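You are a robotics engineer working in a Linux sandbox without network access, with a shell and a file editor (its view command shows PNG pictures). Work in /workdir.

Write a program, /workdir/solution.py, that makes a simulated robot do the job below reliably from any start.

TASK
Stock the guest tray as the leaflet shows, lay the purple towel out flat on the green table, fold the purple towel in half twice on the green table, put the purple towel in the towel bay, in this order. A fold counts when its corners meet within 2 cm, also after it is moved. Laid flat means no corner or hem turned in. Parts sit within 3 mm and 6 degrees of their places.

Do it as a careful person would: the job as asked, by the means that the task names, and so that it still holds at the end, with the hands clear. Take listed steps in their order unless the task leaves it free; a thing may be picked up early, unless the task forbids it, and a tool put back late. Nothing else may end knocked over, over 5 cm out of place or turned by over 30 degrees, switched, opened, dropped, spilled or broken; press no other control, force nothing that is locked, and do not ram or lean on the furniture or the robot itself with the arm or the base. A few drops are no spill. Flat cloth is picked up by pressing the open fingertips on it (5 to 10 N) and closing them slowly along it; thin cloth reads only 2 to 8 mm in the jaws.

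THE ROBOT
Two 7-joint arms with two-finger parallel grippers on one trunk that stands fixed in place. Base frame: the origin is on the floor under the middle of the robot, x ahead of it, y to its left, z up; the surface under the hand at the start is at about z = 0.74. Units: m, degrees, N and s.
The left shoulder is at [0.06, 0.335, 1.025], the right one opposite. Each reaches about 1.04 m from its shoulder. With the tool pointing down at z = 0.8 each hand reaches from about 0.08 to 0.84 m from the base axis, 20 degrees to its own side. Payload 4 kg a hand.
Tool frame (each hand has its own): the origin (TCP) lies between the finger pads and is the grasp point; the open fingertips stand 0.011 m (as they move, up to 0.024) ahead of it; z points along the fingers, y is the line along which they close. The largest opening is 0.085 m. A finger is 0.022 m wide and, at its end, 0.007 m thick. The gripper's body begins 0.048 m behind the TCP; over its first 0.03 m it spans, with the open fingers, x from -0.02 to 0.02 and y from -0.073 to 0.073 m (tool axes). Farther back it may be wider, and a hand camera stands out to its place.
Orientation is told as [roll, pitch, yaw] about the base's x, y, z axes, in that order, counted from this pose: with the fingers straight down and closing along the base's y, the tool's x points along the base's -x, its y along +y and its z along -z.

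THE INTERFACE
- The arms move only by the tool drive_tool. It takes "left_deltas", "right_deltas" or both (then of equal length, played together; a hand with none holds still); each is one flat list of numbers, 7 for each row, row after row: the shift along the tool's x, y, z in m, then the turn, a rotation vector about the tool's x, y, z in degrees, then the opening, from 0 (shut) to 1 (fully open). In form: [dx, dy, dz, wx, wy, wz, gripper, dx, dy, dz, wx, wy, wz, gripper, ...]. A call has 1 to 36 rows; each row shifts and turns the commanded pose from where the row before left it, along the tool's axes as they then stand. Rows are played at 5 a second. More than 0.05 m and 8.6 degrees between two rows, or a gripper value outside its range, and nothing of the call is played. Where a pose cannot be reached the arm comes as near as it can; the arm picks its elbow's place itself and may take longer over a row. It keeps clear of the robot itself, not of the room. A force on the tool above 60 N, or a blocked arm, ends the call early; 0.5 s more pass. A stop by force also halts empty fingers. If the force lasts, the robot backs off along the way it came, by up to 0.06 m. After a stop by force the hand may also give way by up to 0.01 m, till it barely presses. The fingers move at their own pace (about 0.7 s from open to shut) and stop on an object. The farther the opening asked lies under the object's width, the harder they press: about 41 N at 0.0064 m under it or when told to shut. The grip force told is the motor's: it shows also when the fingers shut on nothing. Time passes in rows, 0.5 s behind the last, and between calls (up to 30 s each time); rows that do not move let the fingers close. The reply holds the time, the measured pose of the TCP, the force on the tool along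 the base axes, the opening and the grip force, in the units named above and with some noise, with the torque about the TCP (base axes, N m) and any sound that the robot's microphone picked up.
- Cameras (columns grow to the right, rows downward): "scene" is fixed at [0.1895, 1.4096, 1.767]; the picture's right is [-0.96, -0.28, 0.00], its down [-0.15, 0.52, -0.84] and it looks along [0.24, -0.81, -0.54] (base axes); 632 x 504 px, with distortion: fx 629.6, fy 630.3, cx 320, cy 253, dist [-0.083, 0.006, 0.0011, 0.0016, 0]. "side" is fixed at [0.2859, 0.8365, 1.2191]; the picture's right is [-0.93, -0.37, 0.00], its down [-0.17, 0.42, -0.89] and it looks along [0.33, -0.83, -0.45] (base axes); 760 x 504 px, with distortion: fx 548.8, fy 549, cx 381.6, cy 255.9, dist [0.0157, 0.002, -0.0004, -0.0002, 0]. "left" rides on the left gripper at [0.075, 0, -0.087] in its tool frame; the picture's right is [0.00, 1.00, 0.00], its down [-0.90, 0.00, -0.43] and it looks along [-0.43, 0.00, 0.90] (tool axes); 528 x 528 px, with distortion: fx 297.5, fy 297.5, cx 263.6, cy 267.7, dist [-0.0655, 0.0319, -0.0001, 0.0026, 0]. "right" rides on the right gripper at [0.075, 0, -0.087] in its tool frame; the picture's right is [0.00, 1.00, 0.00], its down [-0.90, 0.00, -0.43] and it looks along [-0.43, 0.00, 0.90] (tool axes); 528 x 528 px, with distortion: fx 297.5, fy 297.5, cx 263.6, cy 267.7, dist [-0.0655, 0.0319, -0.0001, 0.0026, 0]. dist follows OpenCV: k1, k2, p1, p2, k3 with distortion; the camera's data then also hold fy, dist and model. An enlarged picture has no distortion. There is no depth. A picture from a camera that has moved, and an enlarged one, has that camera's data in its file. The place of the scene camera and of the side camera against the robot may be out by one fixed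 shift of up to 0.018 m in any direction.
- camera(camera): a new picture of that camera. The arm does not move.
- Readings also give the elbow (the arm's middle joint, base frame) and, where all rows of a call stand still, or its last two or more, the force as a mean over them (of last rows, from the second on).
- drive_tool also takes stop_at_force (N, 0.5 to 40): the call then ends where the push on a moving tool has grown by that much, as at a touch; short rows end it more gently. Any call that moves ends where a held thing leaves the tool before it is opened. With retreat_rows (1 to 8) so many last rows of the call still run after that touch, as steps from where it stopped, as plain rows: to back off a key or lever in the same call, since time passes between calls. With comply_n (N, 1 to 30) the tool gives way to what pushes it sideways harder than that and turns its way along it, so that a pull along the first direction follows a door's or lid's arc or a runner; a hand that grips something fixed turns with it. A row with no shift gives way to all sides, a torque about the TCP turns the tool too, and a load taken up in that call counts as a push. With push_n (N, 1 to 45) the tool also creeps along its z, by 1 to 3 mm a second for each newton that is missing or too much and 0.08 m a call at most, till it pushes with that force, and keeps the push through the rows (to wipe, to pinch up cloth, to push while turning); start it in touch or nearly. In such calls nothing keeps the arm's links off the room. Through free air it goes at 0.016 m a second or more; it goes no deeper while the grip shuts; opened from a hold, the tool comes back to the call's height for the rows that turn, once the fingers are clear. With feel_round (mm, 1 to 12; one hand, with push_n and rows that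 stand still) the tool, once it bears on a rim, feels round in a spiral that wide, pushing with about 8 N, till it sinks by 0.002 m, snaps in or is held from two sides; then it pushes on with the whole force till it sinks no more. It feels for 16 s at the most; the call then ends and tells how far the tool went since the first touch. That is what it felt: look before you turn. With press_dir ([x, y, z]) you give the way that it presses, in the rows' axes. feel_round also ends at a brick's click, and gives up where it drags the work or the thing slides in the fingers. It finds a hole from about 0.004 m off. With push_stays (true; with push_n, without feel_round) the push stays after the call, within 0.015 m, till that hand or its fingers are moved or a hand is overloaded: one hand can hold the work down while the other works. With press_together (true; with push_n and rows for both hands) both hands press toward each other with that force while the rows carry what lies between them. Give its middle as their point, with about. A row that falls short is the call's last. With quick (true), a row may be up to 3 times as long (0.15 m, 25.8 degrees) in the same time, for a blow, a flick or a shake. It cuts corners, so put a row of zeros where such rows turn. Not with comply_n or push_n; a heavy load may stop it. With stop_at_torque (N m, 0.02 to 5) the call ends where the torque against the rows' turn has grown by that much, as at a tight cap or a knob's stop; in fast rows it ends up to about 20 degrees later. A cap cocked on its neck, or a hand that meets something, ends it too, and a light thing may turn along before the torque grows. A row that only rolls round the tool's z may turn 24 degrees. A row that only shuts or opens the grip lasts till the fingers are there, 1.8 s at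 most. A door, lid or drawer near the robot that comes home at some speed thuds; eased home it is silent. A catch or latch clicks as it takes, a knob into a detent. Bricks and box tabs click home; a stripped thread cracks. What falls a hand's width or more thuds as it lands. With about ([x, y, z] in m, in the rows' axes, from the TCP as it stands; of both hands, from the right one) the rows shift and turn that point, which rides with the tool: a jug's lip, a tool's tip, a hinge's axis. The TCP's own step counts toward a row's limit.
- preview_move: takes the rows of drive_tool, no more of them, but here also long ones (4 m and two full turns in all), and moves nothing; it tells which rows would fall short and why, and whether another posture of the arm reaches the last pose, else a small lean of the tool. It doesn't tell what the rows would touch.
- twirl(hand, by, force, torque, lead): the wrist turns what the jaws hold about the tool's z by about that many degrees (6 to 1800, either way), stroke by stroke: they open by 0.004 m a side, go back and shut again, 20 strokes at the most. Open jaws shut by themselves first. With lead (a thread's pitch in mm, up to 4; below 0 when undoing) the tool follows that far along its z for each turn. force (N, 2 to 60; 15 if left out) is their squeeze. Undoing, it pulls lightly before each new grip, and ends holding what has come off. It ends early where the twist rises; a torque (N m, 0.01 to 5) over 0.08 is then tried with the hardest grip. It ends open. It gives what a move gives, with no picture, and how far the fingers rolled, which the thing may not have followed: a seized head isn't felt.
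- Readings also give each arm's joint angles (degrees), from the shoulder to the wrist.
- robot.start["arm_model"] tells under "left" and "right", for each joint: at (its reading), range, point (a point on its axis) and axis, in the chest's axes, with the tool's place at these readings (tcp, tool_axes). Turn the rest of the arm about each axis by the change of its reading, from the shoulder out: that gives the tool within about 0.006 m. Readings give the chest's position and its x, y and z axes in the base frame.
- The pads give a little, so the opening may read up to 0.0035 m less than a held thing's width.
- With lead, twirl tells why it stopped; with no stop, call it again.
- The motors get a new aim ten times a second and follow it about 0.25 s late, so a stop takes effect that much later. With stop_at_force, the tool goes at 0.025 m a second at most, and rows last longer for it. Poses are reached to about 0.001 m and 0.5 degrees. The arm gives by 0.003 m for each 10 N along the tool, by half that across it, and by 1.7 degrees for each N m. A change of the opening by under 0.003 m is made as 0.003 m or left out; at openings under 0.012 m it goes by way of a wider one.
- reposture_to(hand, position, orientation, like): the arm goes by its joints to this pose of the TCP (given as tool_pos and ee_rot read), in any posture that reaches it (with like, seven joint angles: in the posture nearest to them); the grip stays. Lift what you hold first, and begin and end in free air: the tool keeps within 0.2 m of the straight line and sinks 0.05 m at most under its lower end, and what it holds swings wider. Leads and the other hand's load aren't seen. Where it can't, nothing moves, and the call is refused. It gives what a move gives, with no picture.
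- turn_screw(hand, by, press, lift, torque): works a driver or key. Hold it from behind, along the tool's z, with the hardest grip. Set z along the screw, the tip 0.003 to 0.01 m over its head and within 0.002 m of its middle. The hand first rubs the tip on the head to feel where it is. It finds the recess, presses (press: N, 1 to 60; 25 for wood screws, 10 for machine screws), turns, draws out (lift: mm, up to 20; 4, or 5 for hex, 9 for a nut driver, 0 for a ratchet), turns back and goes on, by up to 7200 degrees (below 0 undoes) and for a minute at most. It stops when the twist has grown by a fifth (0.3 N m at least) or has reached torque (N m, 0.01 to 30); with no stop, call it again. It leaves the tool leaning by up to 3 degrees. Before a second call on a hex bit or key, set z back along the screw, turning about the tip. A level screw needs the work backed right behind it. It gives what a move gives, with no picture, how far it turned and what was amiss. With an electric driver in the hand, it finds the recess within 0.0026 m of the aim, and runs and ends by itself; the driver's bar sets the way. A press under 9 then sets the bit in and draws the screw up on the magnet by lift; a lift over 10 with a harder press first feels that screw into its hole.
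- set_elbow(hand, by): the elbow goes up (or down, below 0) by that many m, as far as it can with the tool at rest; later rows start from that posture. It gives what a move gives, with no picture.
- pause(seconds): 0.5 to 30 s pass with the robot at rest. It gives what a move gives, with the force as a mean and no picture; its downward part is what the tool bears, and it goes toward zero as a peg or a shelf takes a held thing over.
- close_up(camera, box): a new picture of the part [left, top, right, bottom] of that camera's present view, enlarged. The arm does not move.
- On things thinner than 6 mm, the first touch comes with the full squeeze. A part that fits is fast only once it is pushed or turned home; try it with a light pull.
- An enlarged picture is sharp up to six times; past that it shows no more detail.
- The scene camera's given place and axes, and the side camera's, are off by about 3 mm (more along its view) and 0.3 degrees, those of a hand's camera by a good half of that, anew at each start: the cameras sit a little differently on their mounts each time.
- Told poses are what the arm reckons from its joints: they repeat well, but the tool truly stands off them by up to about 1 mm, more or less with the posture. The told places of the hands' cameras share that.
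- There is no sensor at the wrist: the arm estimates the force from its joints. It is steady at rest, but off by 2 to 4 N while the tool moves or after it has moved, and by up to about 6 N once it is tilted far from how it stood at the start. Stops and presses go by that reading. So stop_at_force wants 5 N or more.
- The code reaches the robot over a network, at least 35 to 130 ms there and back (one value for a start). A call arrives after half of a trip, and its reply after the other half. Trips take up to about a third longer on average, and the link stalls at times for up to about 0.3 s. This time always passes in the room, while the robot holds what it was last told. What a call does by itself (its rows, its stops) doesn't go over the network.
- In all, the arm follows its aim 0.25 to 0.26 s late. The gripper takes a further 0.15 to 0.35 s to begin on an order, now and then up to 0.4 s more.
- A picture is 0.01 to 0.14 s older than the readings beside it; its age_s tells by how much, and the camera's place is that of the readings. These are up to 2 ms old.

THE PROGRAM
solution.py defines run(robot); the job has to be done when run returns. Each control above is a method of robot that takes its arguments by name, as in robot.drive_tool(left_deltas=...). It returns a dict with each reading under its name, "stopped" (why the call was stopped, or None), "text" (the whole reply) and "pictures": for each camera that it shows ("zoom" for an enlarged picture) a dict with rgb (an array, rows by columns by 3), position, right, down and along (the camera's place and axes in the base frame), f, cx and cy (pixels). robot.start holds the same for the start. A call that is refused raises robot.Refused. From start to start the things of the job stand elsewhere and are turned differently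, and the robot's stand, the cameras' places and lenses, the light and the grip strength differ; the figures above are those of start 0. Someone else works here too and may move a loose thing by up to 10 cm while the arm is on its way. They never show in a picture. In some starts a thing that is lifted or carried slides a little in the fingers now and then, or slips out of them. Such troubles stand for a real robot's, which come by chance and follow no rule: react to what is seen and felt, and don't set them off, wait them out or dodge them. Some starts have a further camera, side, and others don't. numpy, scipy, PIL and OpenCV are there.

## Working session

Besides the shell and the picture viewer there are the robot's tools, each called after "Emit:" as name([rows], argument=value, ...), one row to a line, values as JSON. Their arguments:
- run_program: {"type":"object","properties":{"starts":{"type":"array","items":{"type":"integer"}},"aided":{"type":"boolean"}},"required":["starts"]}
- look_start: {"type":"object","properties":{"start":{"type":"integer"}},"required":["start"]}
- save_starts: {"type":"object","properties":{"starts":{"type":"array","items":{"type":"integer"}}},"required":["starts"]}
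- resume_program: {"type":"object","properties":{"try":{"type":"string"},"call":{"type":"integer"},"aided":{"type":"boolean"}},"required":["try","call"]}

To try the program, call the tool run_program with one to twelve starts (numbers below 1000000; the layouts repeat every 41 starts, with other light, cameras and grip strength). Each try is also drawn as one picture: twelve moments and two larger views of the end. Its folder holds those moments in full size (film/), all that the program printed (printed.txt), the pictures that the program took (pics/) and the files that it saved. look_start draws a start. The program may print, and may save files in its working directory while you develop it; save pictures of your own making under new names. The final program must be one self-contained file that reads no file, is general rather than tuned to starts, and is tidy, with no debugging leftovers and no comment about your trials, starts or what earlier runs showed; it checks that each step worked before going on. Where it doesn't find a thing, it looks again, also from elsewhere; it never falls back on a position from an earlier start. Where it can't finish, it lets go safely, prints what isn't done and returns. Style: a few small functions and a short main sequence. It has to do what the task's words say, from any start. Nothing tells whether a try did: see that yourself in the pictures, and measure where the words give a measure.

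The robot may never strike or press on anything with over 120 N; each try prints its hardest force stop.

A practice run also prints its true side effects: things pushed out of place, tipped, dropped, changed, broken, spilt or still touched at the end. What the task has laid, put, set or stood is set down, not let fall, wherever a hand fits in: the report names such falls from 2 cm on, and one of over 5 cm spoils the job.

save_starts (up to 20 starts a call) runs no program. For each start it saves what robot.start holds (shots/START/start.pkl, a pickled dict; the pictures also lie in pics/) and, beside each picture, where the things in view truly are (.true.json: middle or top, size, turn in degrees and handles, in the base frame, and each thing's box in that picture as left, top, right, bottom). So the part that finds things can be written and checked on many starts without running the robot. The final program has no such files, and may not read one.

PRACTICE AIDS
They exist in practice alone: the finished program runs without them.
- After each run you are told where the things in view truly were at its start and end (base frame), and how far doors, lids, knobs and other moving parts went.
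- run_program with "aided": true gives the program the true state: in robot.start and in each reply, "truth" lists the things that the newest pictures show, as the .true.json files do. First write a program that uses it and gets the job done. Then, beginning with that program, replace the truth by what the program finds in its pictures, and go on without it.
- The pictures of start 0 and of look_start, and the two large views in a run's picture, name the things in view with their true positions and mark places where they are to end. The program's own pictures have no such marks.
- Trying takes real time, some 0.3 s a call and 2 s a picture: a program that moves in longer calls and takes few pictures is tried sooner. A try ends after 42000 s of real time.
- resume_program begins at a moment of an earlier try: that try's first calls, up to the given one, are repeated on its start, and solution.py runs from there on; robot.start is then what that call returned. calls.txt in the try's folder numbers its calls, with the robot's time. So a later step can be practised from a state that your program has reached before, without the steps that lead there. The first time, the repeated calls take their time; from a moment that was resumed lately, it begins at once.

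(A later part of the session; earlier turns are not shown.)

```bash
cd /workdir && cat src/d_vision.py
```

```text
# ---------------------------------------------------------------- pictures

CAMERA_MOUNT, CAMERA_AXIS = np.array([0.075, 0, -0.087]), np.array([-0.43, 0, 0.9])
FAINT_EDGE = 0.005
SURE, LIKELY = 0.74, 0.42  # match scores
by_score = itemgetter(0)
CELL = 0.004
GRID = np.array([[(x, y, TABLE) for y in np.arange(-0.92, 0.8, CELL)] for x in np.arange(0.16, 1.08, CELL)])


class View:
    """An undistorted picture from a hand camera, with a mask of where the gripper is not."""

    def __init__(self, picture, tool, width, mount, balance=1):
        lens = np.array([[picture['f'], 0, picture['cx']], [0, picture.get('fy', picture['f']), picture['cy']], [0, 0, 1]])
        self.rgb = cv2.undistort(np.float32(picture['rgb'][..., :3] / 255 * balance), lens, np.array(picture.get('dist', [0.0] * 5)))
        self.position = place(tool, mount)
        self.matrix = lens @ np.array([picture['right'], picture['down'], picture['along']])
        self.free = np.ones(self.rgb.shape[:2], np.uint8)
        for block in hand_blocks(width)[:10]:
            corners = np.array(list(itertools.product(*block.T)))
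            self.fill(self.free, place(tool, corners), 0)
        self.free = cv2.erode(self.free, np.ones((5, 5), np.uint8), borderValue=0)

    def depth(self, points):
        return (points - self.position) @ self.matrix[2]

    def project(self, points):
        scaled = (points - self.position) @ self.matrix.T
        return scaled[..., :2] / np.maximum(scaled[..., 2:], 0.004)

    def pixels_per_metre(self, point):
        return np.linalg.norm(np.cross(self.matrix[0], self.matrix[2])) / max(self.depth(point), 0.05)

    def on_level(self, pixels, height):
        """Where the rays through these pixels meet a level plane."""
        rays = np.insert(np.asarray(pixels, float), 2, 1, axis=-1) @ np.linalg.inv(self.matrix).T
        return self.position + rays * (height - self.position[2]) / np.minimum(rays[..., 2:], -1e-3)

    def fill(self, image, points, value):
        cv2.fillConvexPoly(image, cv2.convexHull(np.int32(np.round(self.project(points)))), value)

    def sees(self, points):
        return sample(self.free, self.project(points), cv2.INTER_NEAREST) > 0

    def without(self, things):
        """The same view with the outlines of these things masked out."""
        view = copy.copy(self)
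        view.free = self.free.copy()
        for thing in things:
            for solid in thing.shape.solids:
                grown = solid + 0.002 * unit(solid - solid.mean(0))
                self.fill(view.free, place(thing.frame, grown), 0)
        view.edges = self.edges * view.free
        return view

    def table_colour(self):
        pixels = np.argwhere(self.free[::6, ::6])[:, ::-1] * 6
        x, y, _ = self.on_level(pixels, TABLE).T
        colours = self.rgb[pixels[:, 1], pixels[:, 0]][(x > 0.3) & (x < 0.85) & (abs(y) < 0.65)]
        greenness = np.log(colours[:, 1] / (np.maximum(colours[:, 0], colours[:, 2]) + 0.02) + 0.02)
        return np.median(colours[greenness > np.percentile(greenness, 65)], axis=0)

    def coloured(self, colour):
        """The mask of the pixels within a colour range."""
        (low, high), saturation, value = colour
        hue, s, v = np.moveaxis(self.hsv, -1, 0)
        return np.float32(((hue - low) % 360 <= high - low) & (s >= saturation[0]) & (s <= saturation[1])
                          & (v >= value[0]) & (v <= value[1])) * self.free

    @cached_property
    def hsv(self):
        return cv2.cvtColor(cv2.GaussianBlur(self.rgb, (0, 0), 1.0), cv2.COLOR_RGB2HSV)

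    @cached_property
    def tones(self):
        """Brightness and two colour differences; the colours weigh more, as shadows lack them."""
        mix = np.float32([[0.33, 0.34, 0.33], [1.5, -1.5, 0], [0.75, 0.75, -1.5]])
        return cv2.GaussianBlur(np.sqrt(self.rgb + 0.02) @ mix.T, (0, 0), 0.7)

    @cached_property
    def edges(self):
        """How much each pixel looks like an edge, for eight directions of its normal."""
        across, down = (cv2.Sobel(self.tones, cv2.CV_32F, *order, scale=1 / 8) for order in ((1, 0), (0, 1)))
        total = (across ** 2 + down ** 2).sum(-1)
        maps = []
        for angle in np.float32(np.arange(8) * np.pi / 8):
            power = ((across * np.cos(angle) + down * np.sin(angle)) ** 2).sum(-1)
            maps.append(cv2.GaussianBlur((power / (total + FAINT_EDGE ** 2)) ** 2, (0, 0), 0.8) * self.free)
        return np.array(maps)


def sample(image, pixels, method=cv2.INTER_LINEAR):
    grid = np.float32(pixels).reshape(-1, pixels.shape[-2] if pixels.ndim > 2 else 1, 2)
    return cv2.remap(image, grid, None, method).reshape(pixels.shape[:-1] + image.shape[2:])


def along_loop(view, corners):
    """Points on a closed line, evenly spaced in and around the picture, and its outward normals there."""
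    sides = np.roll(corners, -1, axis=0) - corners
    pieces = 1 + int(abs(sides).max() / 0.02)
    corners = np.vstack([*(corners[:, None] + sides[:, None] * np.arange(pieces)[:, None] / pieces), corners[0]])
    pixels = view.project(corners)
    near = np.clip(pixels, -150, np.array(view.free.shape[::-1]) + 150)
    run = np.concatenate([[0], np.cumsum(np.linalg.norm(np.diff(near, axis=0), axis=1) + 1e-6)])
    count = int(np.clip(run[-1] / 3, 8, 200))
    side, part = np.divmod(np.interp((np.arange(count) + 0.5) * run[-1] / count, run, np.arange(len(run))), 1)
    side, sense = np.int32(side), np.sign(cv2.contourArea(np.float32(pixels), True))
    return corners[side] + part[:, None] * np.diff(corners, axis=0)[side], unit(np.diff(pixels, axis=0)[side, ::-1] * (sense, -sense))


def outline(shape, frame, view):
    """The edges of a shape in a view: points, picture normals and whether each lies on a rim."""
    found, covers = [], []
    for solid in sorted((place(frame, solid) for solid in shape.solids), key=lambda s: distance(s.mean(0), view.position)):
        pixels = np.float32(view.project(solid))
        hull = cv2.convexHull(pixels, returnPoints=False)[:, 0]
        points, normals = along_loop(view, solid[hull])
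        shown = np.array([all(cv2.pointPolygonTest(cover, tuple(pixel), True) < -1 for cover in covers)
                          for pixel in view.project(points)])
        found.append((points[shown], normals[shown], np.zeros(shown.sum(), bool)))
        covers.append(pixels[hull])
    if unit(view.position - place(frame, 2 * shape.middle)) @ frame[:3, 2] > 0.15:
        for rim in shape.rims:
            points, normals = along_loop(view, place(frame, rim))
            found.append((points, normals, np.ones(len(points), bool)))
    return [np.concatenate(column) for column in zip(*found)]


def nearest_edges(view, pixels, normals, on_rim, reach):
    """How far along each normal the picture's edge lies, in pixels, and how clear it is (0 to 1)."""
    steps = np.arange(-reach - 1, reach + 1.1, 0.5)
    lines = pixels[:, None] + normals[:, None] * steps[:, None]
    sideways = normals[:, None, ::-1] * (1, -1)
    profile = sum(sample(view.tones, lines + sideways * side) for side in (-1, 0, 1)) / 3
    slope = profile[:, 2:] - profile[:, :-2]
    strength = np.where(on_rim[:, None], np.maximum(slope[..., 0], 0), np.linalg.norm(slope, axis=-1))
    before, here, after, steps = strength[:, :-2], strength[:, 1:-1], strength[:, 2:], steps[2:-2]
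    clarity = here / (here + 3 * FAINT_EDGE) * (here >= before) * (here > after)
    best = np.arange(len(pixels)), np.argmax(clarity * np.exp(-0.5 * (steps / reach) ** 2), axis=1)
    bend = np.minimum(before + after - 2 * here, -1e-9)[best]
    return steps[best[1]] + np.clip(0.25 * (before - after)[best] / bend, -0.25, 0.25), clarity[best] ** 2


def refine(shape, frame, views, slack, axes=np.eye(3)):
    """Fit a shape's edges to the pictures. Slack: how far it may shift (mm) and turn on each axis."""
    scaled = np.kron(np.eye(2), axes) / np.concatenate([np.array(slack[:3]) / 1000, np.radians(slack[3:])])
    stiffness, change = scaled @ scaled.T, np.zeros(6)
    for reach in (4, 3, 3, 2, 2, 1.5, 1.5):
        middle = place(frame, shape.middle)
        system, pull = stiffness, -stiffness @ change
        for view in views:
            points, normals, on_rim = outline(shape, frame, view)
            pixels = view.project(points)
            offsets, weights = nearest_edges(view, pixels, normals, on_rim, reach)
            weights *= view.sees(points) / (1 + (2.5 * offsets / reach) ** 2) ** 2
            gain = (normals @ view.matrix[:2] - (normals * pixels).sum(1)[:, None] * view.matrix[2]) / view.depth(points)[:, None]
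            gain = np.hstack([gain, np.cross(points - middle, gain)])
            system, pull = system + gain.T @ (gain * weights[:, None]), pull + gain.T @ (offsets * weights)
        step = np.linalg.solve(system, pull)
        change += step
        frame = pose(middle + step[:3], turn(np.degrees(step[3:]))) @ pose(-middle) @ frame
    return frame


def likeness(shape, frame, layers, shifts):
    """How well the pictures show the shape's edges and colour (0 to 1), for each shift of it."""
    edge, tint, weight = 0, 0, np.full(len(shifts), 1e-9)
    middle = place(frame, shape.middle)
    for view, edges, colour in layers:
        if view.depth(middle) < 0.03:
            continue
        points, normals, on_rim = outline(shape, frame, view)
        enough = min(0.6, 100 / len(points))
        stride = 1 + len(points) // 110 if len(shifts) > 1 else 1
        points, normals, on_rim = points[::stride], normals[::stride], on_rim[::stride]
        pixels = np.clip(np.round(view.project(points + shifts[:, None])), 0, np.array(colour.shape[::-1]) - 1)
        columns, rows = np.moveaxis(np.int32(pixels), -1, 0)
        directions = np.int32(np.round(np.arctan2(normals[:, 1], normals[:, 0]) / np.pi * 8)) % 8
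        seen = view.free[rows, columns].mean(1)
        trust = seen ** 2 / view.depth(middle)
        edge = edge + trust * edges[directions, rows, columns].mean(1) / np.maximum(seen, enough)
        inner = view.project((points + 0.35 * (middle - points))[::2] + shifts[:, None])
        filled = sample(colour, inner).mean(1) / np.maximum(sample(view.free, inner).mean(1), 0.05)
        tint, weight = tint + trust * np.minimum(filled / 0.6, 1), weight + trust
    return edge * (0.2 + 0.8 * tint / weight) / weight


def sweep(shape, guesses, views, radius, pitch, shun=()):
    """Slide each guess over a level grid; (score, pose) for the best place of each, best first."""
    steps = np.arange(-round(radius / pitch), round(radius / pitch) + 1) * pitch
    shifts = np.array([(x, y, 0) for x in steps for y in steps])
    layers = []
    for view in views:
        blur = np.ones((1 + 2 * int(0.6 * pitch * view.pixels_per_metre(guesses[0][:3, 3])),) * 2, np.uint8)
        layers.append((view, np.array([cv2.dilate(edges, blur) for edges in view.edges]), view.coloured(shape.colour)))
    found = []
    for guess in guesses:
        scores = likeness(shape, guess, layers, shifts)
        for other in shun:
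            scores[np.linalg.norm(place(guess, shape.middle) + shifts - other, axis=1) < 0.022] = 0
        found.append((scores.max(), moved(guess, shifts[scores.argmax()])))
    return sorted(found, key=by_score, reverse=True)


def rocked(shape, frame, turns):
    """The pose turned about the shape's middle by each of these rotation vectors."""
    middle = place(frame, shape.middle)
    return [pose(middle, turn(by)) @ pose(-middle) @ frame for by in turns]


def match(shape, guesses, views, radius, slack, shun=(), axes=np.eye(3)):
    """The score and pose of the best fit within a radius of one of the guesses."""
    coarse = min(shape.size.max() / 30, radius / 3)
    fine = min(coarse / 2.3, 2.5 / max(view.pixels_per_metre(guesses[0][:3, 3]) for view in views))
    rough = [frame for _, frame in sweep(shape, guesses, views, radius, coarse, shun)[:4]]
    if min(slack[3:5]) > 5:
        rough += rocked(shape, rough[0], [turn(Z, yaw) @ X * tilt for tilt in (8, 16) for yaw in range(0, 360, 45)])
    close = [frame for _, frame in sweep(shape, rough, views, 1.9 * coarse, fine, shun)[:4]]
    fitted = [refine(shape, frame, views, slack, axes) for frame in close]
    return sweep(shape, fitted, views, 0, 1e-4, shun)[0]


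def contrast(view, frame, points, plain, normals):
    """How much whiter points on a part are than plain ones near them, and how squarely the view faces them."""
    whiteness = np.log(view.rgb.min(-1) + 0.05)
    points, plain = place(frame, points), place(frame, plain)
    facing = (unit(view.position - points) * (normals @ frame[:3, :3].T)).sum(-1) * view.sees(points) * view.sees(plain)
    return (sample(whiteness, view.project(points)) - sample(whiteness, view.project(plain))).mean(0), facing.mean(0)


def label_misfit(shape, foot, view):
    """How badly the view fits a standing bottle's lettering, for each degree of yaw. A label out of sight fits fairly."""
    angles = np.arange(360)
    normals = np.array([turn(Z, angle) @ -Y for angle in angles])
    band = 0.015 * normals + Z * np.arange(0.042, 0.0505, 0.001)[:, None, None]
    ink, facing = contrast(view, pose(foot), band, band * (1, 1, 0.5) + 0.032 * Z, normals)
    lettering = np.interp(angles - angles[:, None], range(-65, 66, 5), np.array(list(shape.label), int) / 30, period=360)
    return (lettering - np.clip(ink, 0, 0.4)) ** 2 @ np.maximum(unit(facing) - 0.02, 0) ** 2 + 2e-5 * lettering @ unit(facing)


def by_print(frame, views):
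    """A toothbrush box's pose, turned end for end if its dark characters are not on its upper half."""
    normals = np.array([Y, -Y])
    marks = np.array([(x, 0, z) for x in (-0.006, -0.004, 0.004, 0.006) for z in np.arange(0.105, 0.14, 0.002)])[:, None] + 0.009 * normals
    seen = [contrast(view, frame, marks, marks * (1, 1, -1) + 0.16 * Z, normals) for view in views]
    lighter = sum(ink @ np.maximum(facing - 0.1, 0) for ink, facing in seen)
    return frame @ pose(0.16 * Z, turn(Y, 180)) if lighter > 0 else frame


def overhead(views, images, points):
    """The mean of some picture-sized images at these points, over the views that show them."""
    total = sum(sample(image, view.project(points)) for view, image in zip(views, images))
    return total / np.maximum(sum(view.sees(points) * 1.0 for view in views), 1)


def candidates(shape, views, height, zone):
    """Points at this height where the shape's colour and edges come together, likeliest first."""
    points, cells = flat(GRID) + Z * height, shape.size.max() / CELL
    evidence = [view.coloured(shape.colour) * cv2.blur(view.edges.max(0), (5, 5)) for view in views]
    density = ndimage.gaussian_filter(overhead(views, evidence, points) * zone, cells / 3.5)
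    peaks = (density == ndimage.maximum_filter(density, int(0.6 * cells))) & (density > 0.08 * density.max())
    return points[peaks][np.argsort(-density[peaks])]


def resting(shape, rotation, point, floor):
    """The pose in which the shape, so turned, lies on a floor with its middle over a point."""
    frame = pose(flat(point), rotation) @ pose(-shape.middle)
    return moved(frame, Z * (floor - place(frame, shape.points)[:, 2].min()))


def best_of(matches):
    """The first match that is beyond doubt, or else the best one."""
    best = 0, None
    for score, frame in matches:
        best = (score, frame) if score > best[0] else best
        if score > SURE:
            break
    return best


def search(shape, views, zone, tip, floor, slack, tries, shun=()):
    """Matches for a shape that rests on a floor within a zone, tipped by a given rotation."""
    size = shape.size.max()
    upright = abs(tip[2, 2]) > 0.99
    yaws = np.arange(0, (shape.symmetry or 1) if upright else 360, 7.5 if size > 0.2 or not upright else 15)
    height = place(resting(shape, tip, Z, floor), shape.middle)[2]
    for point in candidates(shape, views, height, zone)[:tries]:
        near = [view for view in views if view.sees(point + flat(shape.points)).any()]
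        guesses = [resting(shape, turn(Z, yaw) @ tip, point, floor) for yaw in yaws]
        yield match(shape.lit(tip), guesses, near, 0.45 * size, slack, shun) if near else (0, None)


def camera_mount(shots):
    """Where a hand camera really sits on its hand, from how it shows the open fingertips."""
    picture, tool, _ = shots[-1]
    brightest = np.max([shot[0]['rgb'] for shot in shots], axis=0)
    view = View({**picture, 'rgb': np.clip(brightest, 85, 150)}, tool, JAWS, CAMERA_MOUNT)
    view.free[:] = 1
    guesses = [moved(tool, Z * height) for height in np.arange(-0.005, 0.0051, 0.001)]
    fitted = refine(PADS, sweep(PADS, guesses, [view], 0.006, 0.0004)[0][1], [view], (3, 3, 3, 0.05, 0.05, 0.05))
    return CAMERA_MOUNT - place(inverse(tool), fitted[:3, 3])
```

```bash
cd /workdir && cat src/e_scene.py
```

```text
# ---------------------------------------------------------------- the scene

@dataclass(eq=False)
class Thing:
    name: str
    shape: Shape
    frame: np.ndarray = None  # where it was last seen
    lost: bool = True

    @property
    def middle(self):
        return place(self.frame, self.shape.middle)

    def covers(self, points):
        """Whether points lie within its footprint."""
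        return self.frame is not None and (abs(place(inverse(self.frame), points)) < self.shape.size / 2)[..., :2].all(-1)


@dataclass(eq=False)
class Part(Thing):
    seat: tuple = None  # where it belongs, in the tray's frame (mm)
    rim: float = TRAY_TOP  # the height at which it enters its seat (mm)
    pinch: float = 0  # how high above its foot the fingertips end (mm)
    width: float = None  # what the jaws close on, if it is round (mm)
    seated: bool = False

    @property
    def depth(self):
        """How far it goes into its seat."""
        return (self.rim - self.seat[2]) / 1000


def parts_in_order():
    """The leaflet's steps."""
    return [Part('cup', CUP, seat=(*CUP_HOLE, 14), pinch=52, width=56),
            Part('lid', LID, seat=(*CUP_HOLE, 83), rim=89, pinch=15.5, width=15),
            *[Part('toothbrush box', BOX, seat=(*slot, 5), pinch=126) for slot in BOX_SLOTS],
            Part('soap dish', DISH, seat=(*DISH_RECESS, 21), pinch=9),
            Part('soap', SOAP, seat=(*DISH_RECESS, 24), rim=39, pinch=16),
            Part('shampoo', BLUE_BOTTLE, seat=(*BOTTLE_HOLES[0], 5), pinch=50, width=30),
            Part('body wash', PINK_BOTTLE, seat=(*BOTTLE_HOLES[1], 5), pinch=50, width=30)]


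LOOKOUTS = [((0.41, 0.14), (0.41, -0.2)), ((0.61, 0.28), (0.63, -0.36)), ((0.45, 0.38), (0.48, -0.52))]
PARKING = {'left': (0.45, 0.38), 'right': (0.48, -0.52)}
TOUR_SHIFTS = [(0, 0), (0, -0.03), (0.02, -0.08), (-0.03, 0.07)]
LEVEL = (20, 20, 1, 0.2, 0.2, 5)
LOOSE = (10, 10, 4, 8, 8, 15)
TIPPED = [turn(Y, 90), turn(X, 90), turn(X, 180)]


class Scene:
    """What the hand cameras have shown of the table and the things on it."""

    def __init__(self, arms):
        self.arms = arms
        self.tray, self.board, self.leaflet = Thing('tray', TRAY), Thing('board', BOARD), Thing('leaflet', LEAFLET)
        self.parts = parts_in_order()
        self.holders = []
        self.mounts, self.balances = {}, {}
        self.table = self.bare = self.towel = np.zeros(GRID.shape[:2], bool)
        self.tours = 0

    def shoot(self, hand):
        picture = self.arms.call('camera', camera=hand.name)['pictures'][hand.name]
        hand.resume()
        return picture, hand.aim, min(hand.reading('width'), JAWS)

    def look(self, hand):
        return View(*self.shoot(hand), self.mounts[hand], self.balances[hand])

    def lookout(self, hand, spot, height=1.1):
        """A pose from which the hand's camera looks out over the table."""
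        point = np.array([*spot, height])
        return tool_pose(point, heading(point - hand.shoulder) + 30 * hand.side)

    def tour(self):
        """Pictures from all lookouts, taken from somewhat other places on each tour."""
        shift = TOUR_SHIFTS[self.tours % len(TOUR_SHIFTS)]
        self.tours += 1
        shots = {hand: [] for hand in self.arms.hands}
        for spots in LOOKOUTS:
            for hand, spot in sorted(zip(self.arms.hands, spots), key=lambda pair: pair[0].side * pair[0].aim[1, 3]):
                travel(self, hand, self.lookout(hand, np.add(spot, shift)), JAWS).play()
            for hand in self.arms.hands:
                shots[hand].append(self.shoot(hand))
        return shots

    def settle_in(self):
        """Take a known posture, calibrate both cameras and find everything."""
        for hand, spot in zip(self.arms.hands, LOOKOUTS[0]):
            hand.reposture(self.lookout(hand, spot))
        shots = self.tour()
        for hand, taken in shots.items():
            self.mounts[hand] = camera_mount(taken)
            table = np.median([View(*shot, self.mounts[hand]).table_colour() for shot in taken], axis=0)
            self.balances[hand] = np.array([0.6, 0.75, 0.66]) / table
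        self.survey(shots)
        self.holders = [Thing('holder', HOLDER, part.frame) for part in self.parts if part.shape is BOX and not part.lost]

    def survey(self, shots):
        """Find everything in the pictures of a tour."""
        views = [View(*shot, self.mounts[hand], self.balances[hand]) for hand in shots for shot in shots[hand]]
        self.map_table(views)
        for thing in (self.tray, self.board):
            self.update(thing, views)
        if self.leaflet.lost:
            self.find_leaflet(views)
        for part in sorted(self.parts, key=lambda part: part.lost):
            if part.seated:
                part.frame = pose(self.seat(part)[:3, 3], part.frame[:3, :3])
            else:
                self.update(part, views)

    def seat(self, part):
        return self.tray.frame @ pose(np.array(part.seat) / 1000)

    @property
    def bay(self):
        return self.tray.frame @ pose(np.array([*BAY, 5]) / 1000)

    def map_table(self, views):
        """Renew, where these views show it, the maps of the table top, its bare parts and the towel."""
        seen = np.any([view.sees(GRID) for view in views], axis=0)
        green = overhead(views, [view.coloured(TABLE_COLOUR) for view in views], GRID) > 0.3
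        purple = overhead(views, [view.coloured(TOWEL_COLOUR) for view in views], GRID + 0.01 * Z) > 0.4
        if not self.table.any():
            self.table = cv2.fillConvexPoly(np.uint8(self.table), cv2.convexHull(cv2.findNonZero(np.uint8(largest(green)))), 1) > 0
        self.bare = np.where(seen, green, self.bare) & self.table
        self.towel = largest(np.where(seen, purple, self.towel) & self.table)

    def find_leaflet(self, views):
        """Its foot is the longest edge of a large white patch that faces the robot."""
        white = overhead(views, [view.coloured(LEAFLET.colour) for view in views], GRID) > 0.5
        patch = largest(ndimage.binary_closing(white & self.table & (GRID[..., 0] > 0.55), iterations=2))
        if patch.sum() * CELL ** 2 > 0.01:
            corners = polygon(patch)
            sides = [(a, b) for a, b in zip(corners, np.roll(corners, -1, axis=0)) if abs(heading(b - a) + 90) < 40]
            for a, b in sorted(sides, key=lambda side: distance(*side))[-1:]:
                guess = pose((a + b) / 2, turn(Z, heading(b - a))) @ pose(Y * LEAFLET.size[1] / 2)
                self.leaflet.frame, self.leaflet.lost = match(LEAFLET, [guess], views, 0.04, LEVEL)[1], False

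    def others(self, part):
        """The middles of the parts that this one must not be taken for."""
        return [other.middle for other in self.parts
                if other is not part and not other.lost and {other.shape, part.shape} != {DISH, SOAP}]

    def sightings(self, thing, views):
        """Matches for a thing: first where it was, then farther off, and for a part in any attitude."""
        shape = thing.shape
        if isinstance(thing, Part):
            yield from self.part_sightings(thing, views)
        elif thing.frame is None:
            yield max(search(shape, views, self.table, np.eye(3), TABLE, LEVEL, 3), key=by_score, default=(0, None))
        else:
            views = [view.without(part for part in self.parts if part.seated) for view in views]
            yield match(shape, [thing.frame], views, 0.01, LEVEL)
            yield match(shape, rocked(shape, thing.frame, np.outer(range(-45, 46, 5), Z)), views, 0.13, LEVEL)

    def part_sightings(self, part, views):
        """The scores favour the place where the part was, and an upright attitude."""
        shape, shun = part.shape, self.others(part)
        zone = ndimage.binary_dilation(self.table, iterations=6) & ~np.asarray(self.leaflet.covers(GRID))
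        views = [view.without(other for other in self.parts if other.seated and other.shape is shape) for view in views]
        if not part.lost:
            score, frame = match(shape.lit(part.frame), [part.frame], views, 0.012, LOOSE, shun)
            yield score * (1.25 if score > 0.55 else 1), frame
        for floor, handicap in ((TABLE + 0.005, 1), (TABLE + 0.025, 0.95)):
            for score, frame in search(shape, views, zone, np.eye(3), floor, LOOSE, 14 if shape is LID else 6, shun):
                yield handicap * score, frame
            for tips, odds in ((TIPPED[:2 if shape.symmetry else 1], 0.9), (TIPPED[2:], 0.75)):
                for found in zip(*(search(shape, views, zone, tip, floor, LOOSE, 5, shun) for tip in tips)):
                    score, frame = max(found, key=by_score)
                    yield odds * handicap * score, frame

    def update(self, thing, views):
        """Find a thing in these views. One that is out of their sight stays as it was known."""
        if thing.frame is not None and not thing.lost:
            points = place(thing.frame, thing.shape.points)
            if max(view.sees(points).mean() for view in views) < 0.7:
                return
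        score, frame = best_of(self.sightings(thing, views))
        note('update', thing.name, round(score, 2), frame is not None and show(frame))  #dev
        thing.lost = score < LIKELY
        if not thing.lost:
            thing.frame = by_print(frame, views) if thing.shape is BOX and lies(frame) else frame


def largest(mask):
    labels, count = ndimage.label(ndimage.binary_opening(mask))
    return labels == 1 + np.argmax(np.bincount(labels.ravel(), minlength=2)[1:])


def polygon(mask, tolerance=0.008):
    """The corners of the convex outline of a patch of the table's grid, counterclockwise."""
    hull = cv2.convexHull(np.float32(GRID[mask][:, :2]))
    return np.insert(np.float64(cv2.approxPolyDP(hull, tolerance, True)[:, 0]), 2, TABLE, axis=1)
```

```bash
cd /workdir && cat src/f_planning.py
```

```text
# ---------------------------------------------------------------- planning

BACK_OFF = 0.065
PICK_ROOM, PUT_ROOM = 0.016, 0.009  # how much wider than a part the jaws open
APART = 0.21  # how far a working hand keeps from the parked one
LEANS = sorted(range(-165, 181, 15), key=abs)


@lru_cache(maxsize=None)
def hand_points(millimetres):
    """Points all over the gripper's surface at this opening."""
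    points = []
    for low, high in hand_blocks(millimetres / 1000):
        spacing = 0.007 if high[2] > -0.02 else 0.014
        grid = np.array(list(itertools.product(*(np.linspace(a, b, 2 + int((b - a) / spacing)) for a, b in zip(low, high)))))
        points.append(grid[(np.isclose(grid, low) | np.isclose(grid, high)).any(1)])
    return np.vstack(points)


def backed(tool, by=BACK_OFF):
    return tool @ pose(-Z * by)


def at_least(tool, height):
    return moved(tool, Z * max(0, height - tool[2, 3]))


class Obstacles:
    """Everything known to be in a hand's way, as boxes and upright cylinders."""

    def __init__(self, scene, but=None, towel=False):
        self.blocks = [(pose((0, 0, -0.5)), np.array([0.17, 0.6, 0.4]), 0)]  # the robot's own stand
        for thing in [scene.tray, scene.board, scene.leaflet, *scene.holders, *scene.parts]:
            if thing.frame is not None and thing is not but:
                for block in thing.shape.blocks or thing.shape.solids:
                    half = np.ptp(block, axis=0) / 2
                    self.add(thing.frame @ pose(block.min(0) + half), half, 0 if thing.shape.symmetry else half[0])
        if towel and scene.towel.any():
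            middle, size, yaw = cv2.minAreaRect(np.float32(GRID[scene.towel][:, :2]))
            self.add(pose((*middle, TABLE), turn(Z, yaw)), np.array([size[0] / 2, size[1] / 2, 0.04]), 0.02)

    def add(self, frame, half, corner):
        self.blocks.append((inverse(frame), half, corner))

    def gaps(self, points):
        """How near the points come to the table and to each block."""
        middle = (points.min(0) + points.max(0)) / 2
        radius = distance(points.max(0), middle)
        gaps = [points[:, 2].min() - TABLE]
        for into, half, corner in self.blocks:
            if np.linalg.norm(np.maximum(abs(place(into, middle)) - half, 0)) < radius + 0.03:
                x, y, z = (abs(place(into, points)) - half + (corner, corner, 0)).T
                side = np.hypot(np.maximum(x, 0), np.maximum(y, 0)) - corner
                gaps.append(np.hypot(np.maximum(side, 0), np.maximum(z, 0)).min())
        return np.array(gaps)


def routes(hand, goal):
    """The corners of ways to a pose: straight ones and then ones that swing aside, the lowest first."""
    aside = np.cross(Z, unit(flat(goal[:3, 3] - hand.aim[:3, 3])))
    for detour, height in itertools.product((0, 0.1, -0.1), np.arange(min(hand.aim[2, 3], goal[2, 3]), 1.16, 0.015)):
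        over = at_least(goal, height)
        via = moved(over, detour * aside)
        if not detour or keeps_its_side(hand, via):
            yield [within_reach(hand, corner) for corner in (at_least(hand.aim, height), via, over, goal)]


def travel(scene, hand, goal, opening=None):
    """Queue a move to a pose, by the first route that passes everything."""
    obstacles = Obstacles(scene, but=hand.load, towel=True)
    points = hand_points(round(1000 * max(hand.opening, opening or 0)))
    if hand.load:
        load = hand.load.shape
        points = np.vstack([points, place(hand.held, load.points[::3]), place(hand.held, (load.points[::3] + load.middle) / 2)])

    def gap(tool):
        return min(obstacles.gaps(place(tool, points)).min(), hand.posture(tool)[1] - 0.24)

    def passes(route, margin):
        start, yaw = hand.aim, hand.yaw
        for corner, need in zip(route, (min(margin, gap(start)) - 0.003, margin, margin, min(margin, gap(goal)) - 0.003)):
            way, yaw = hand.path(start, yaw, corner, 0.02)
            if any(gap(tool) < need for tool in way):
                return False
            start = corner
        return True

    clear = (route for margin in (0.018, 0.006) for route in routes(hand, goal) if passes(route, margin))
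    route = next(clear, None) or [within_reach(hand, corner) for corner in (at_least(hand.aim, 1.15), at_least(goal, 1.15), goal)]
    if len(route) < 4 or not passes(route, 0.018) or not np.allclose(route[1], route[2]): note('ROUTE', hand.name, len(route), [mm(c[:3, 3]) for c in route], round(gap(hand.aim), 3), round(gap(goal), 3))  #dev
    for corner in route:
        if not np.allclose(corner, hand.aim, atol=1e-5):
            hand.go(corner, opening, 0.025 if hand.load else 0.045).step(hand.aim)
    return hand


def within_reach(hand, tool):
    """The pose, drawn in toward the shoulder if the arm is too short for it."""
    while hand.posture(tool)[1] > 0.73:
        tool = moved(tool, 0.003 * unit(flat(hand.shoulder - backed(tool, WRIST_TO_TOOL)[:3, 3])))
    return tool


def keeps_its_side(hand, tool):
    ends = place(tool, [0 * Z, -WRIST_TO_TOOL * Z])
    return (hand.side * (ends[:, 1] - PARKING[hand.other.name][1])).min() > APART


def park(scene, hand):
    spot = scene.lookout(hand, PARKING[hand.name])
    if not np.allclose(hand.aim, spot, atol=0.02):
        travel(scene, hand, spot, JAWS)
    hand.arrive()


@dataclass
class Plan:
    """A way to move a part: the tool's pose in the part's frame, and the part's pose at the end."""
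    cost: float
    hand: Hand
    grip: np.ndarray
    width: float
    goal: np.ndarray


def cheapest(plans):
    return min(plans, key=lambda plan: plan.cost, default=None)


def grips(part, lean):
    """(tool pose in the part's frame, width) for each direction in which the jaws can close on it."""
    sine, cosine, middle = abs(np.sin(np.radians(lean))), np.cos(np.radians(lean)), part.shape.middle
    tips = middle + (Z * (part.pinch + 8 * sine) / 1000 - middle) * cosine
    for angle in range(0, 360, 90 if part.shape.symmetry else 15):
        width = part.width / 1000 if part.width else part.shape.size[1 - angle // 90 % 2]
        past_axis = (min(width, 0.056) - 0.015) / 4 * sine ** 2
        yield backed(pose(tips, turn(Z, angle) @ turn(Y, lean) @ DOWN), tip_ahead(width) - past_axis), width


class Planner:
    """Chooses how to take hold of one part, so that the hand is clear both there and at the goal."""

    def __init__(self, scene, part):
        self.scene, self.part, self.costs = scene, part, {}
        self.obstacles = Obstacles(scene, but=part)

    def cost(self, hand, tool, width, room):
        key = hand, width, room, (np.round(tool, 3) + 0.0).tobytes()
        if key not in self.costs:
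            self.costs[key] = np.inf
            if tool[2, 2] < -0.45 and keeps_its_side(hand, tool) and hand.reaches(tool) and hand.reaches(backed(tool)):
                opened = hand_points(round(1000 * min(width + room, JAWS)))
                points = [place(backed(tool, by), opened) for by in (0, 0.03, BACK_OFF)]
                gaps = self.obstacles.gaps(np.vstack(points + [place(tool, hand_points(round(1000 * width)))]))
                if gaps.min() > 0.0008:
                    _, span, _, _, winding = hand.posture(tool)
                    self.costs[key] = (2 * np.square(np.maximum(1 - gaps / 0.015, 0)).sum()
                                       + max(abs(winding) - 150, 0) / 30 + max(span - 0.69, 0) * 10)
        return self.costs[key]

    def viewing(self, tool, goal):
        """What it costs if the camera at this pose has a poor view of the seat and the tray."""
        camera, hole = place(tool, CAMERA_MOUNT) + Z * self.part.depth, goal[:3, 3] + Z * self.part.depth
        hidden = self.obstacles.gaps(np.linspace(camera, hole, 30)[:-6]).min() < 0.009
        off_axis = angle_between(tool[:3, :3] @ CAMERA_AXIS, hole - camera)
        return (2.5 * hidden + max(off_axis - 20, 0) / 3
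                + angle_between(flat(tool[:3, 0]), flat(self.scene.tray.middle - hole)) / 90)

    def plans(self, hand, start, goals, seating=False):
        """The possible plans to take the part from a pose to one of the goals."""
        found = []
        for lean in LEANS:
            if found and cheapest(found).cost < abs(lean) / 15 + 1.5:
                break
            for grip, width in grips(self.part, lean):
                pick = start @ grip
                if abs(pick[2, 1]) > 0.4 or np.isinf(self.cost(hand, pick, width, PICK_ROOM)):
                    continue
                yaw = hand.unwound(pick)
                cost = (self.cost(hand, pick, width, PICK_ROOM) + abs(lean) / 20 + abs(yaw - hand.yaw) / 500
                        + 2 * abs(pick[2, 1]) + max(angle_between(pick[:3, 2], -Z) - 45, 0) / 20)
                for goal in goals:
                    put = goal @ grip
                    total = cost + self.cost(hand, put, width, PUT_ROOM)
                    if np.isfinite(total):
                        total += abs(hand.unwound(put) - yaw) / 400 + (self.viewing(put, goal) if seating else 0)
                        found.append(Plan(total, hand, grip, width, goal))
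        return found

    def to_seat(self, start):
        """The best plan for the right hand to take the part from this pose to its seat, if any."""
        seat, shape = self.scene.seat(self.part), self.part.shape
        goals = [seat @ pose(rotation=turn(Z, spin)) for spin in range(0, 360, 360 if shape.label else shape.symmetry or 15)]
        return cheapest(self.plans(self.scene.arms.right, start, goals, seating=True))

    def to_relay(self):
        """The best plan to stand the part where the right hand can take it on from, if any."""
        shape = self.part.shape
        for spot, hand in itertools.product(relay_spots(self.scene, self.part), self.scene.arms.hands):
            goals = [pose(spot, turn(Z, yaw)) for yaw in range(0, 360, 15)]
            plans = self.plans(hand, self.part.frame, goals)
            best = [cheapest(plan for plan in plans if plan.goal is goal) for goal in goals]
            best = sorted(filter(None, best), key=lambda plan: plan.cost)[:24 if shape.label else 12 if shape.symmetry else 1]
            options = [(plan.cost + onward.cost, plan) for plan in best if (onward := self.to_seat(plan.goal))]
            if options:
                return min(options, key=by_score)[1]
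        return None

    def to_turn_over(self):
        """The best plan to lay an awkward part down on its side, turned so that it can be stood up, if any."""
        hands, shape = self.scene.arms.hands, self.part.shape
        for spot in relay_spots(self.scene, self.part):
            upright = [pose(spot, turn(Z, yaw)) for yaw in range(0, 360, 45)]
            options = []
            for yaw, tip in itertools.product(range(0, 360, 30), TIPPED[:2 if shape.symmetry else 1]):
                goals = [resting(shape, turn(Z, yaw) @ tip @ turn(Z, roll), spot, TABLE)
                         for roll in range(0, 360, 180 if shape.symmetry else 30)]
                there = cheapest(plan for hand in hands for plan in self.plans(hand, self.part.frame, goals))
                onward = there and cheapest(plan for hand in hands for plan in self.plans(hand, there.goal, upright))
                options += [(there.cost + onward.cost, there)] if onward else []
            if options:
                return min(options, key=by_score)[1]
        return None


def relay_spots(scene, part):
    """Bare spots of the table that both hands reach, the roomiest first."""
    bare = scene.bare.copy()
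    for other in scene.parts:
        if other.frame is not None:
            near = np.linalg.norm(flat(GRID - other.middle), axis=-1) < 0.04
            bare = bare | near & scene.table & ~scene.towel if other is part and part.frame[2, 3] < TABLE + 0.003 else bare & ~near
    room = ndimage.distance_transform_edt(ndimage.binary_closing(bare, iterations=2)) * CELL
    worth = np.minimum(room, 0.055) + 0.3 * np.minimum(ndimage.distance_transform_edt(scene.table) * CELL, 0.15)
    worth -= 0.04 * abs(GRID[..., 1] - (scene.tray.middle[1] + 0.42)) + 0.1 * np.maximum(GRID[..., 0] - 0.5, 0)
    for hand in scene.arms.hands:
        away = np.linalg.norm(flat(GRID - hand.shoulder), axis=-1)
        worth -= np.maximum(away - 0.66, 0) + np.maximum(0.33 - away, 0)
    worth[(room < 0.035) | (GRID[..., 1] > PARKING['left'][1] - APART - 0.02)] = -1
    for _ in range(3):
        spot = GRID[np.unravel_index(worth.argmax(), worth.shape)]
        if worth.max() > -1:
            yield spot
        worth[np.linalg.norm(GRID - spot, axis=-1) < 0.06] = -1
```

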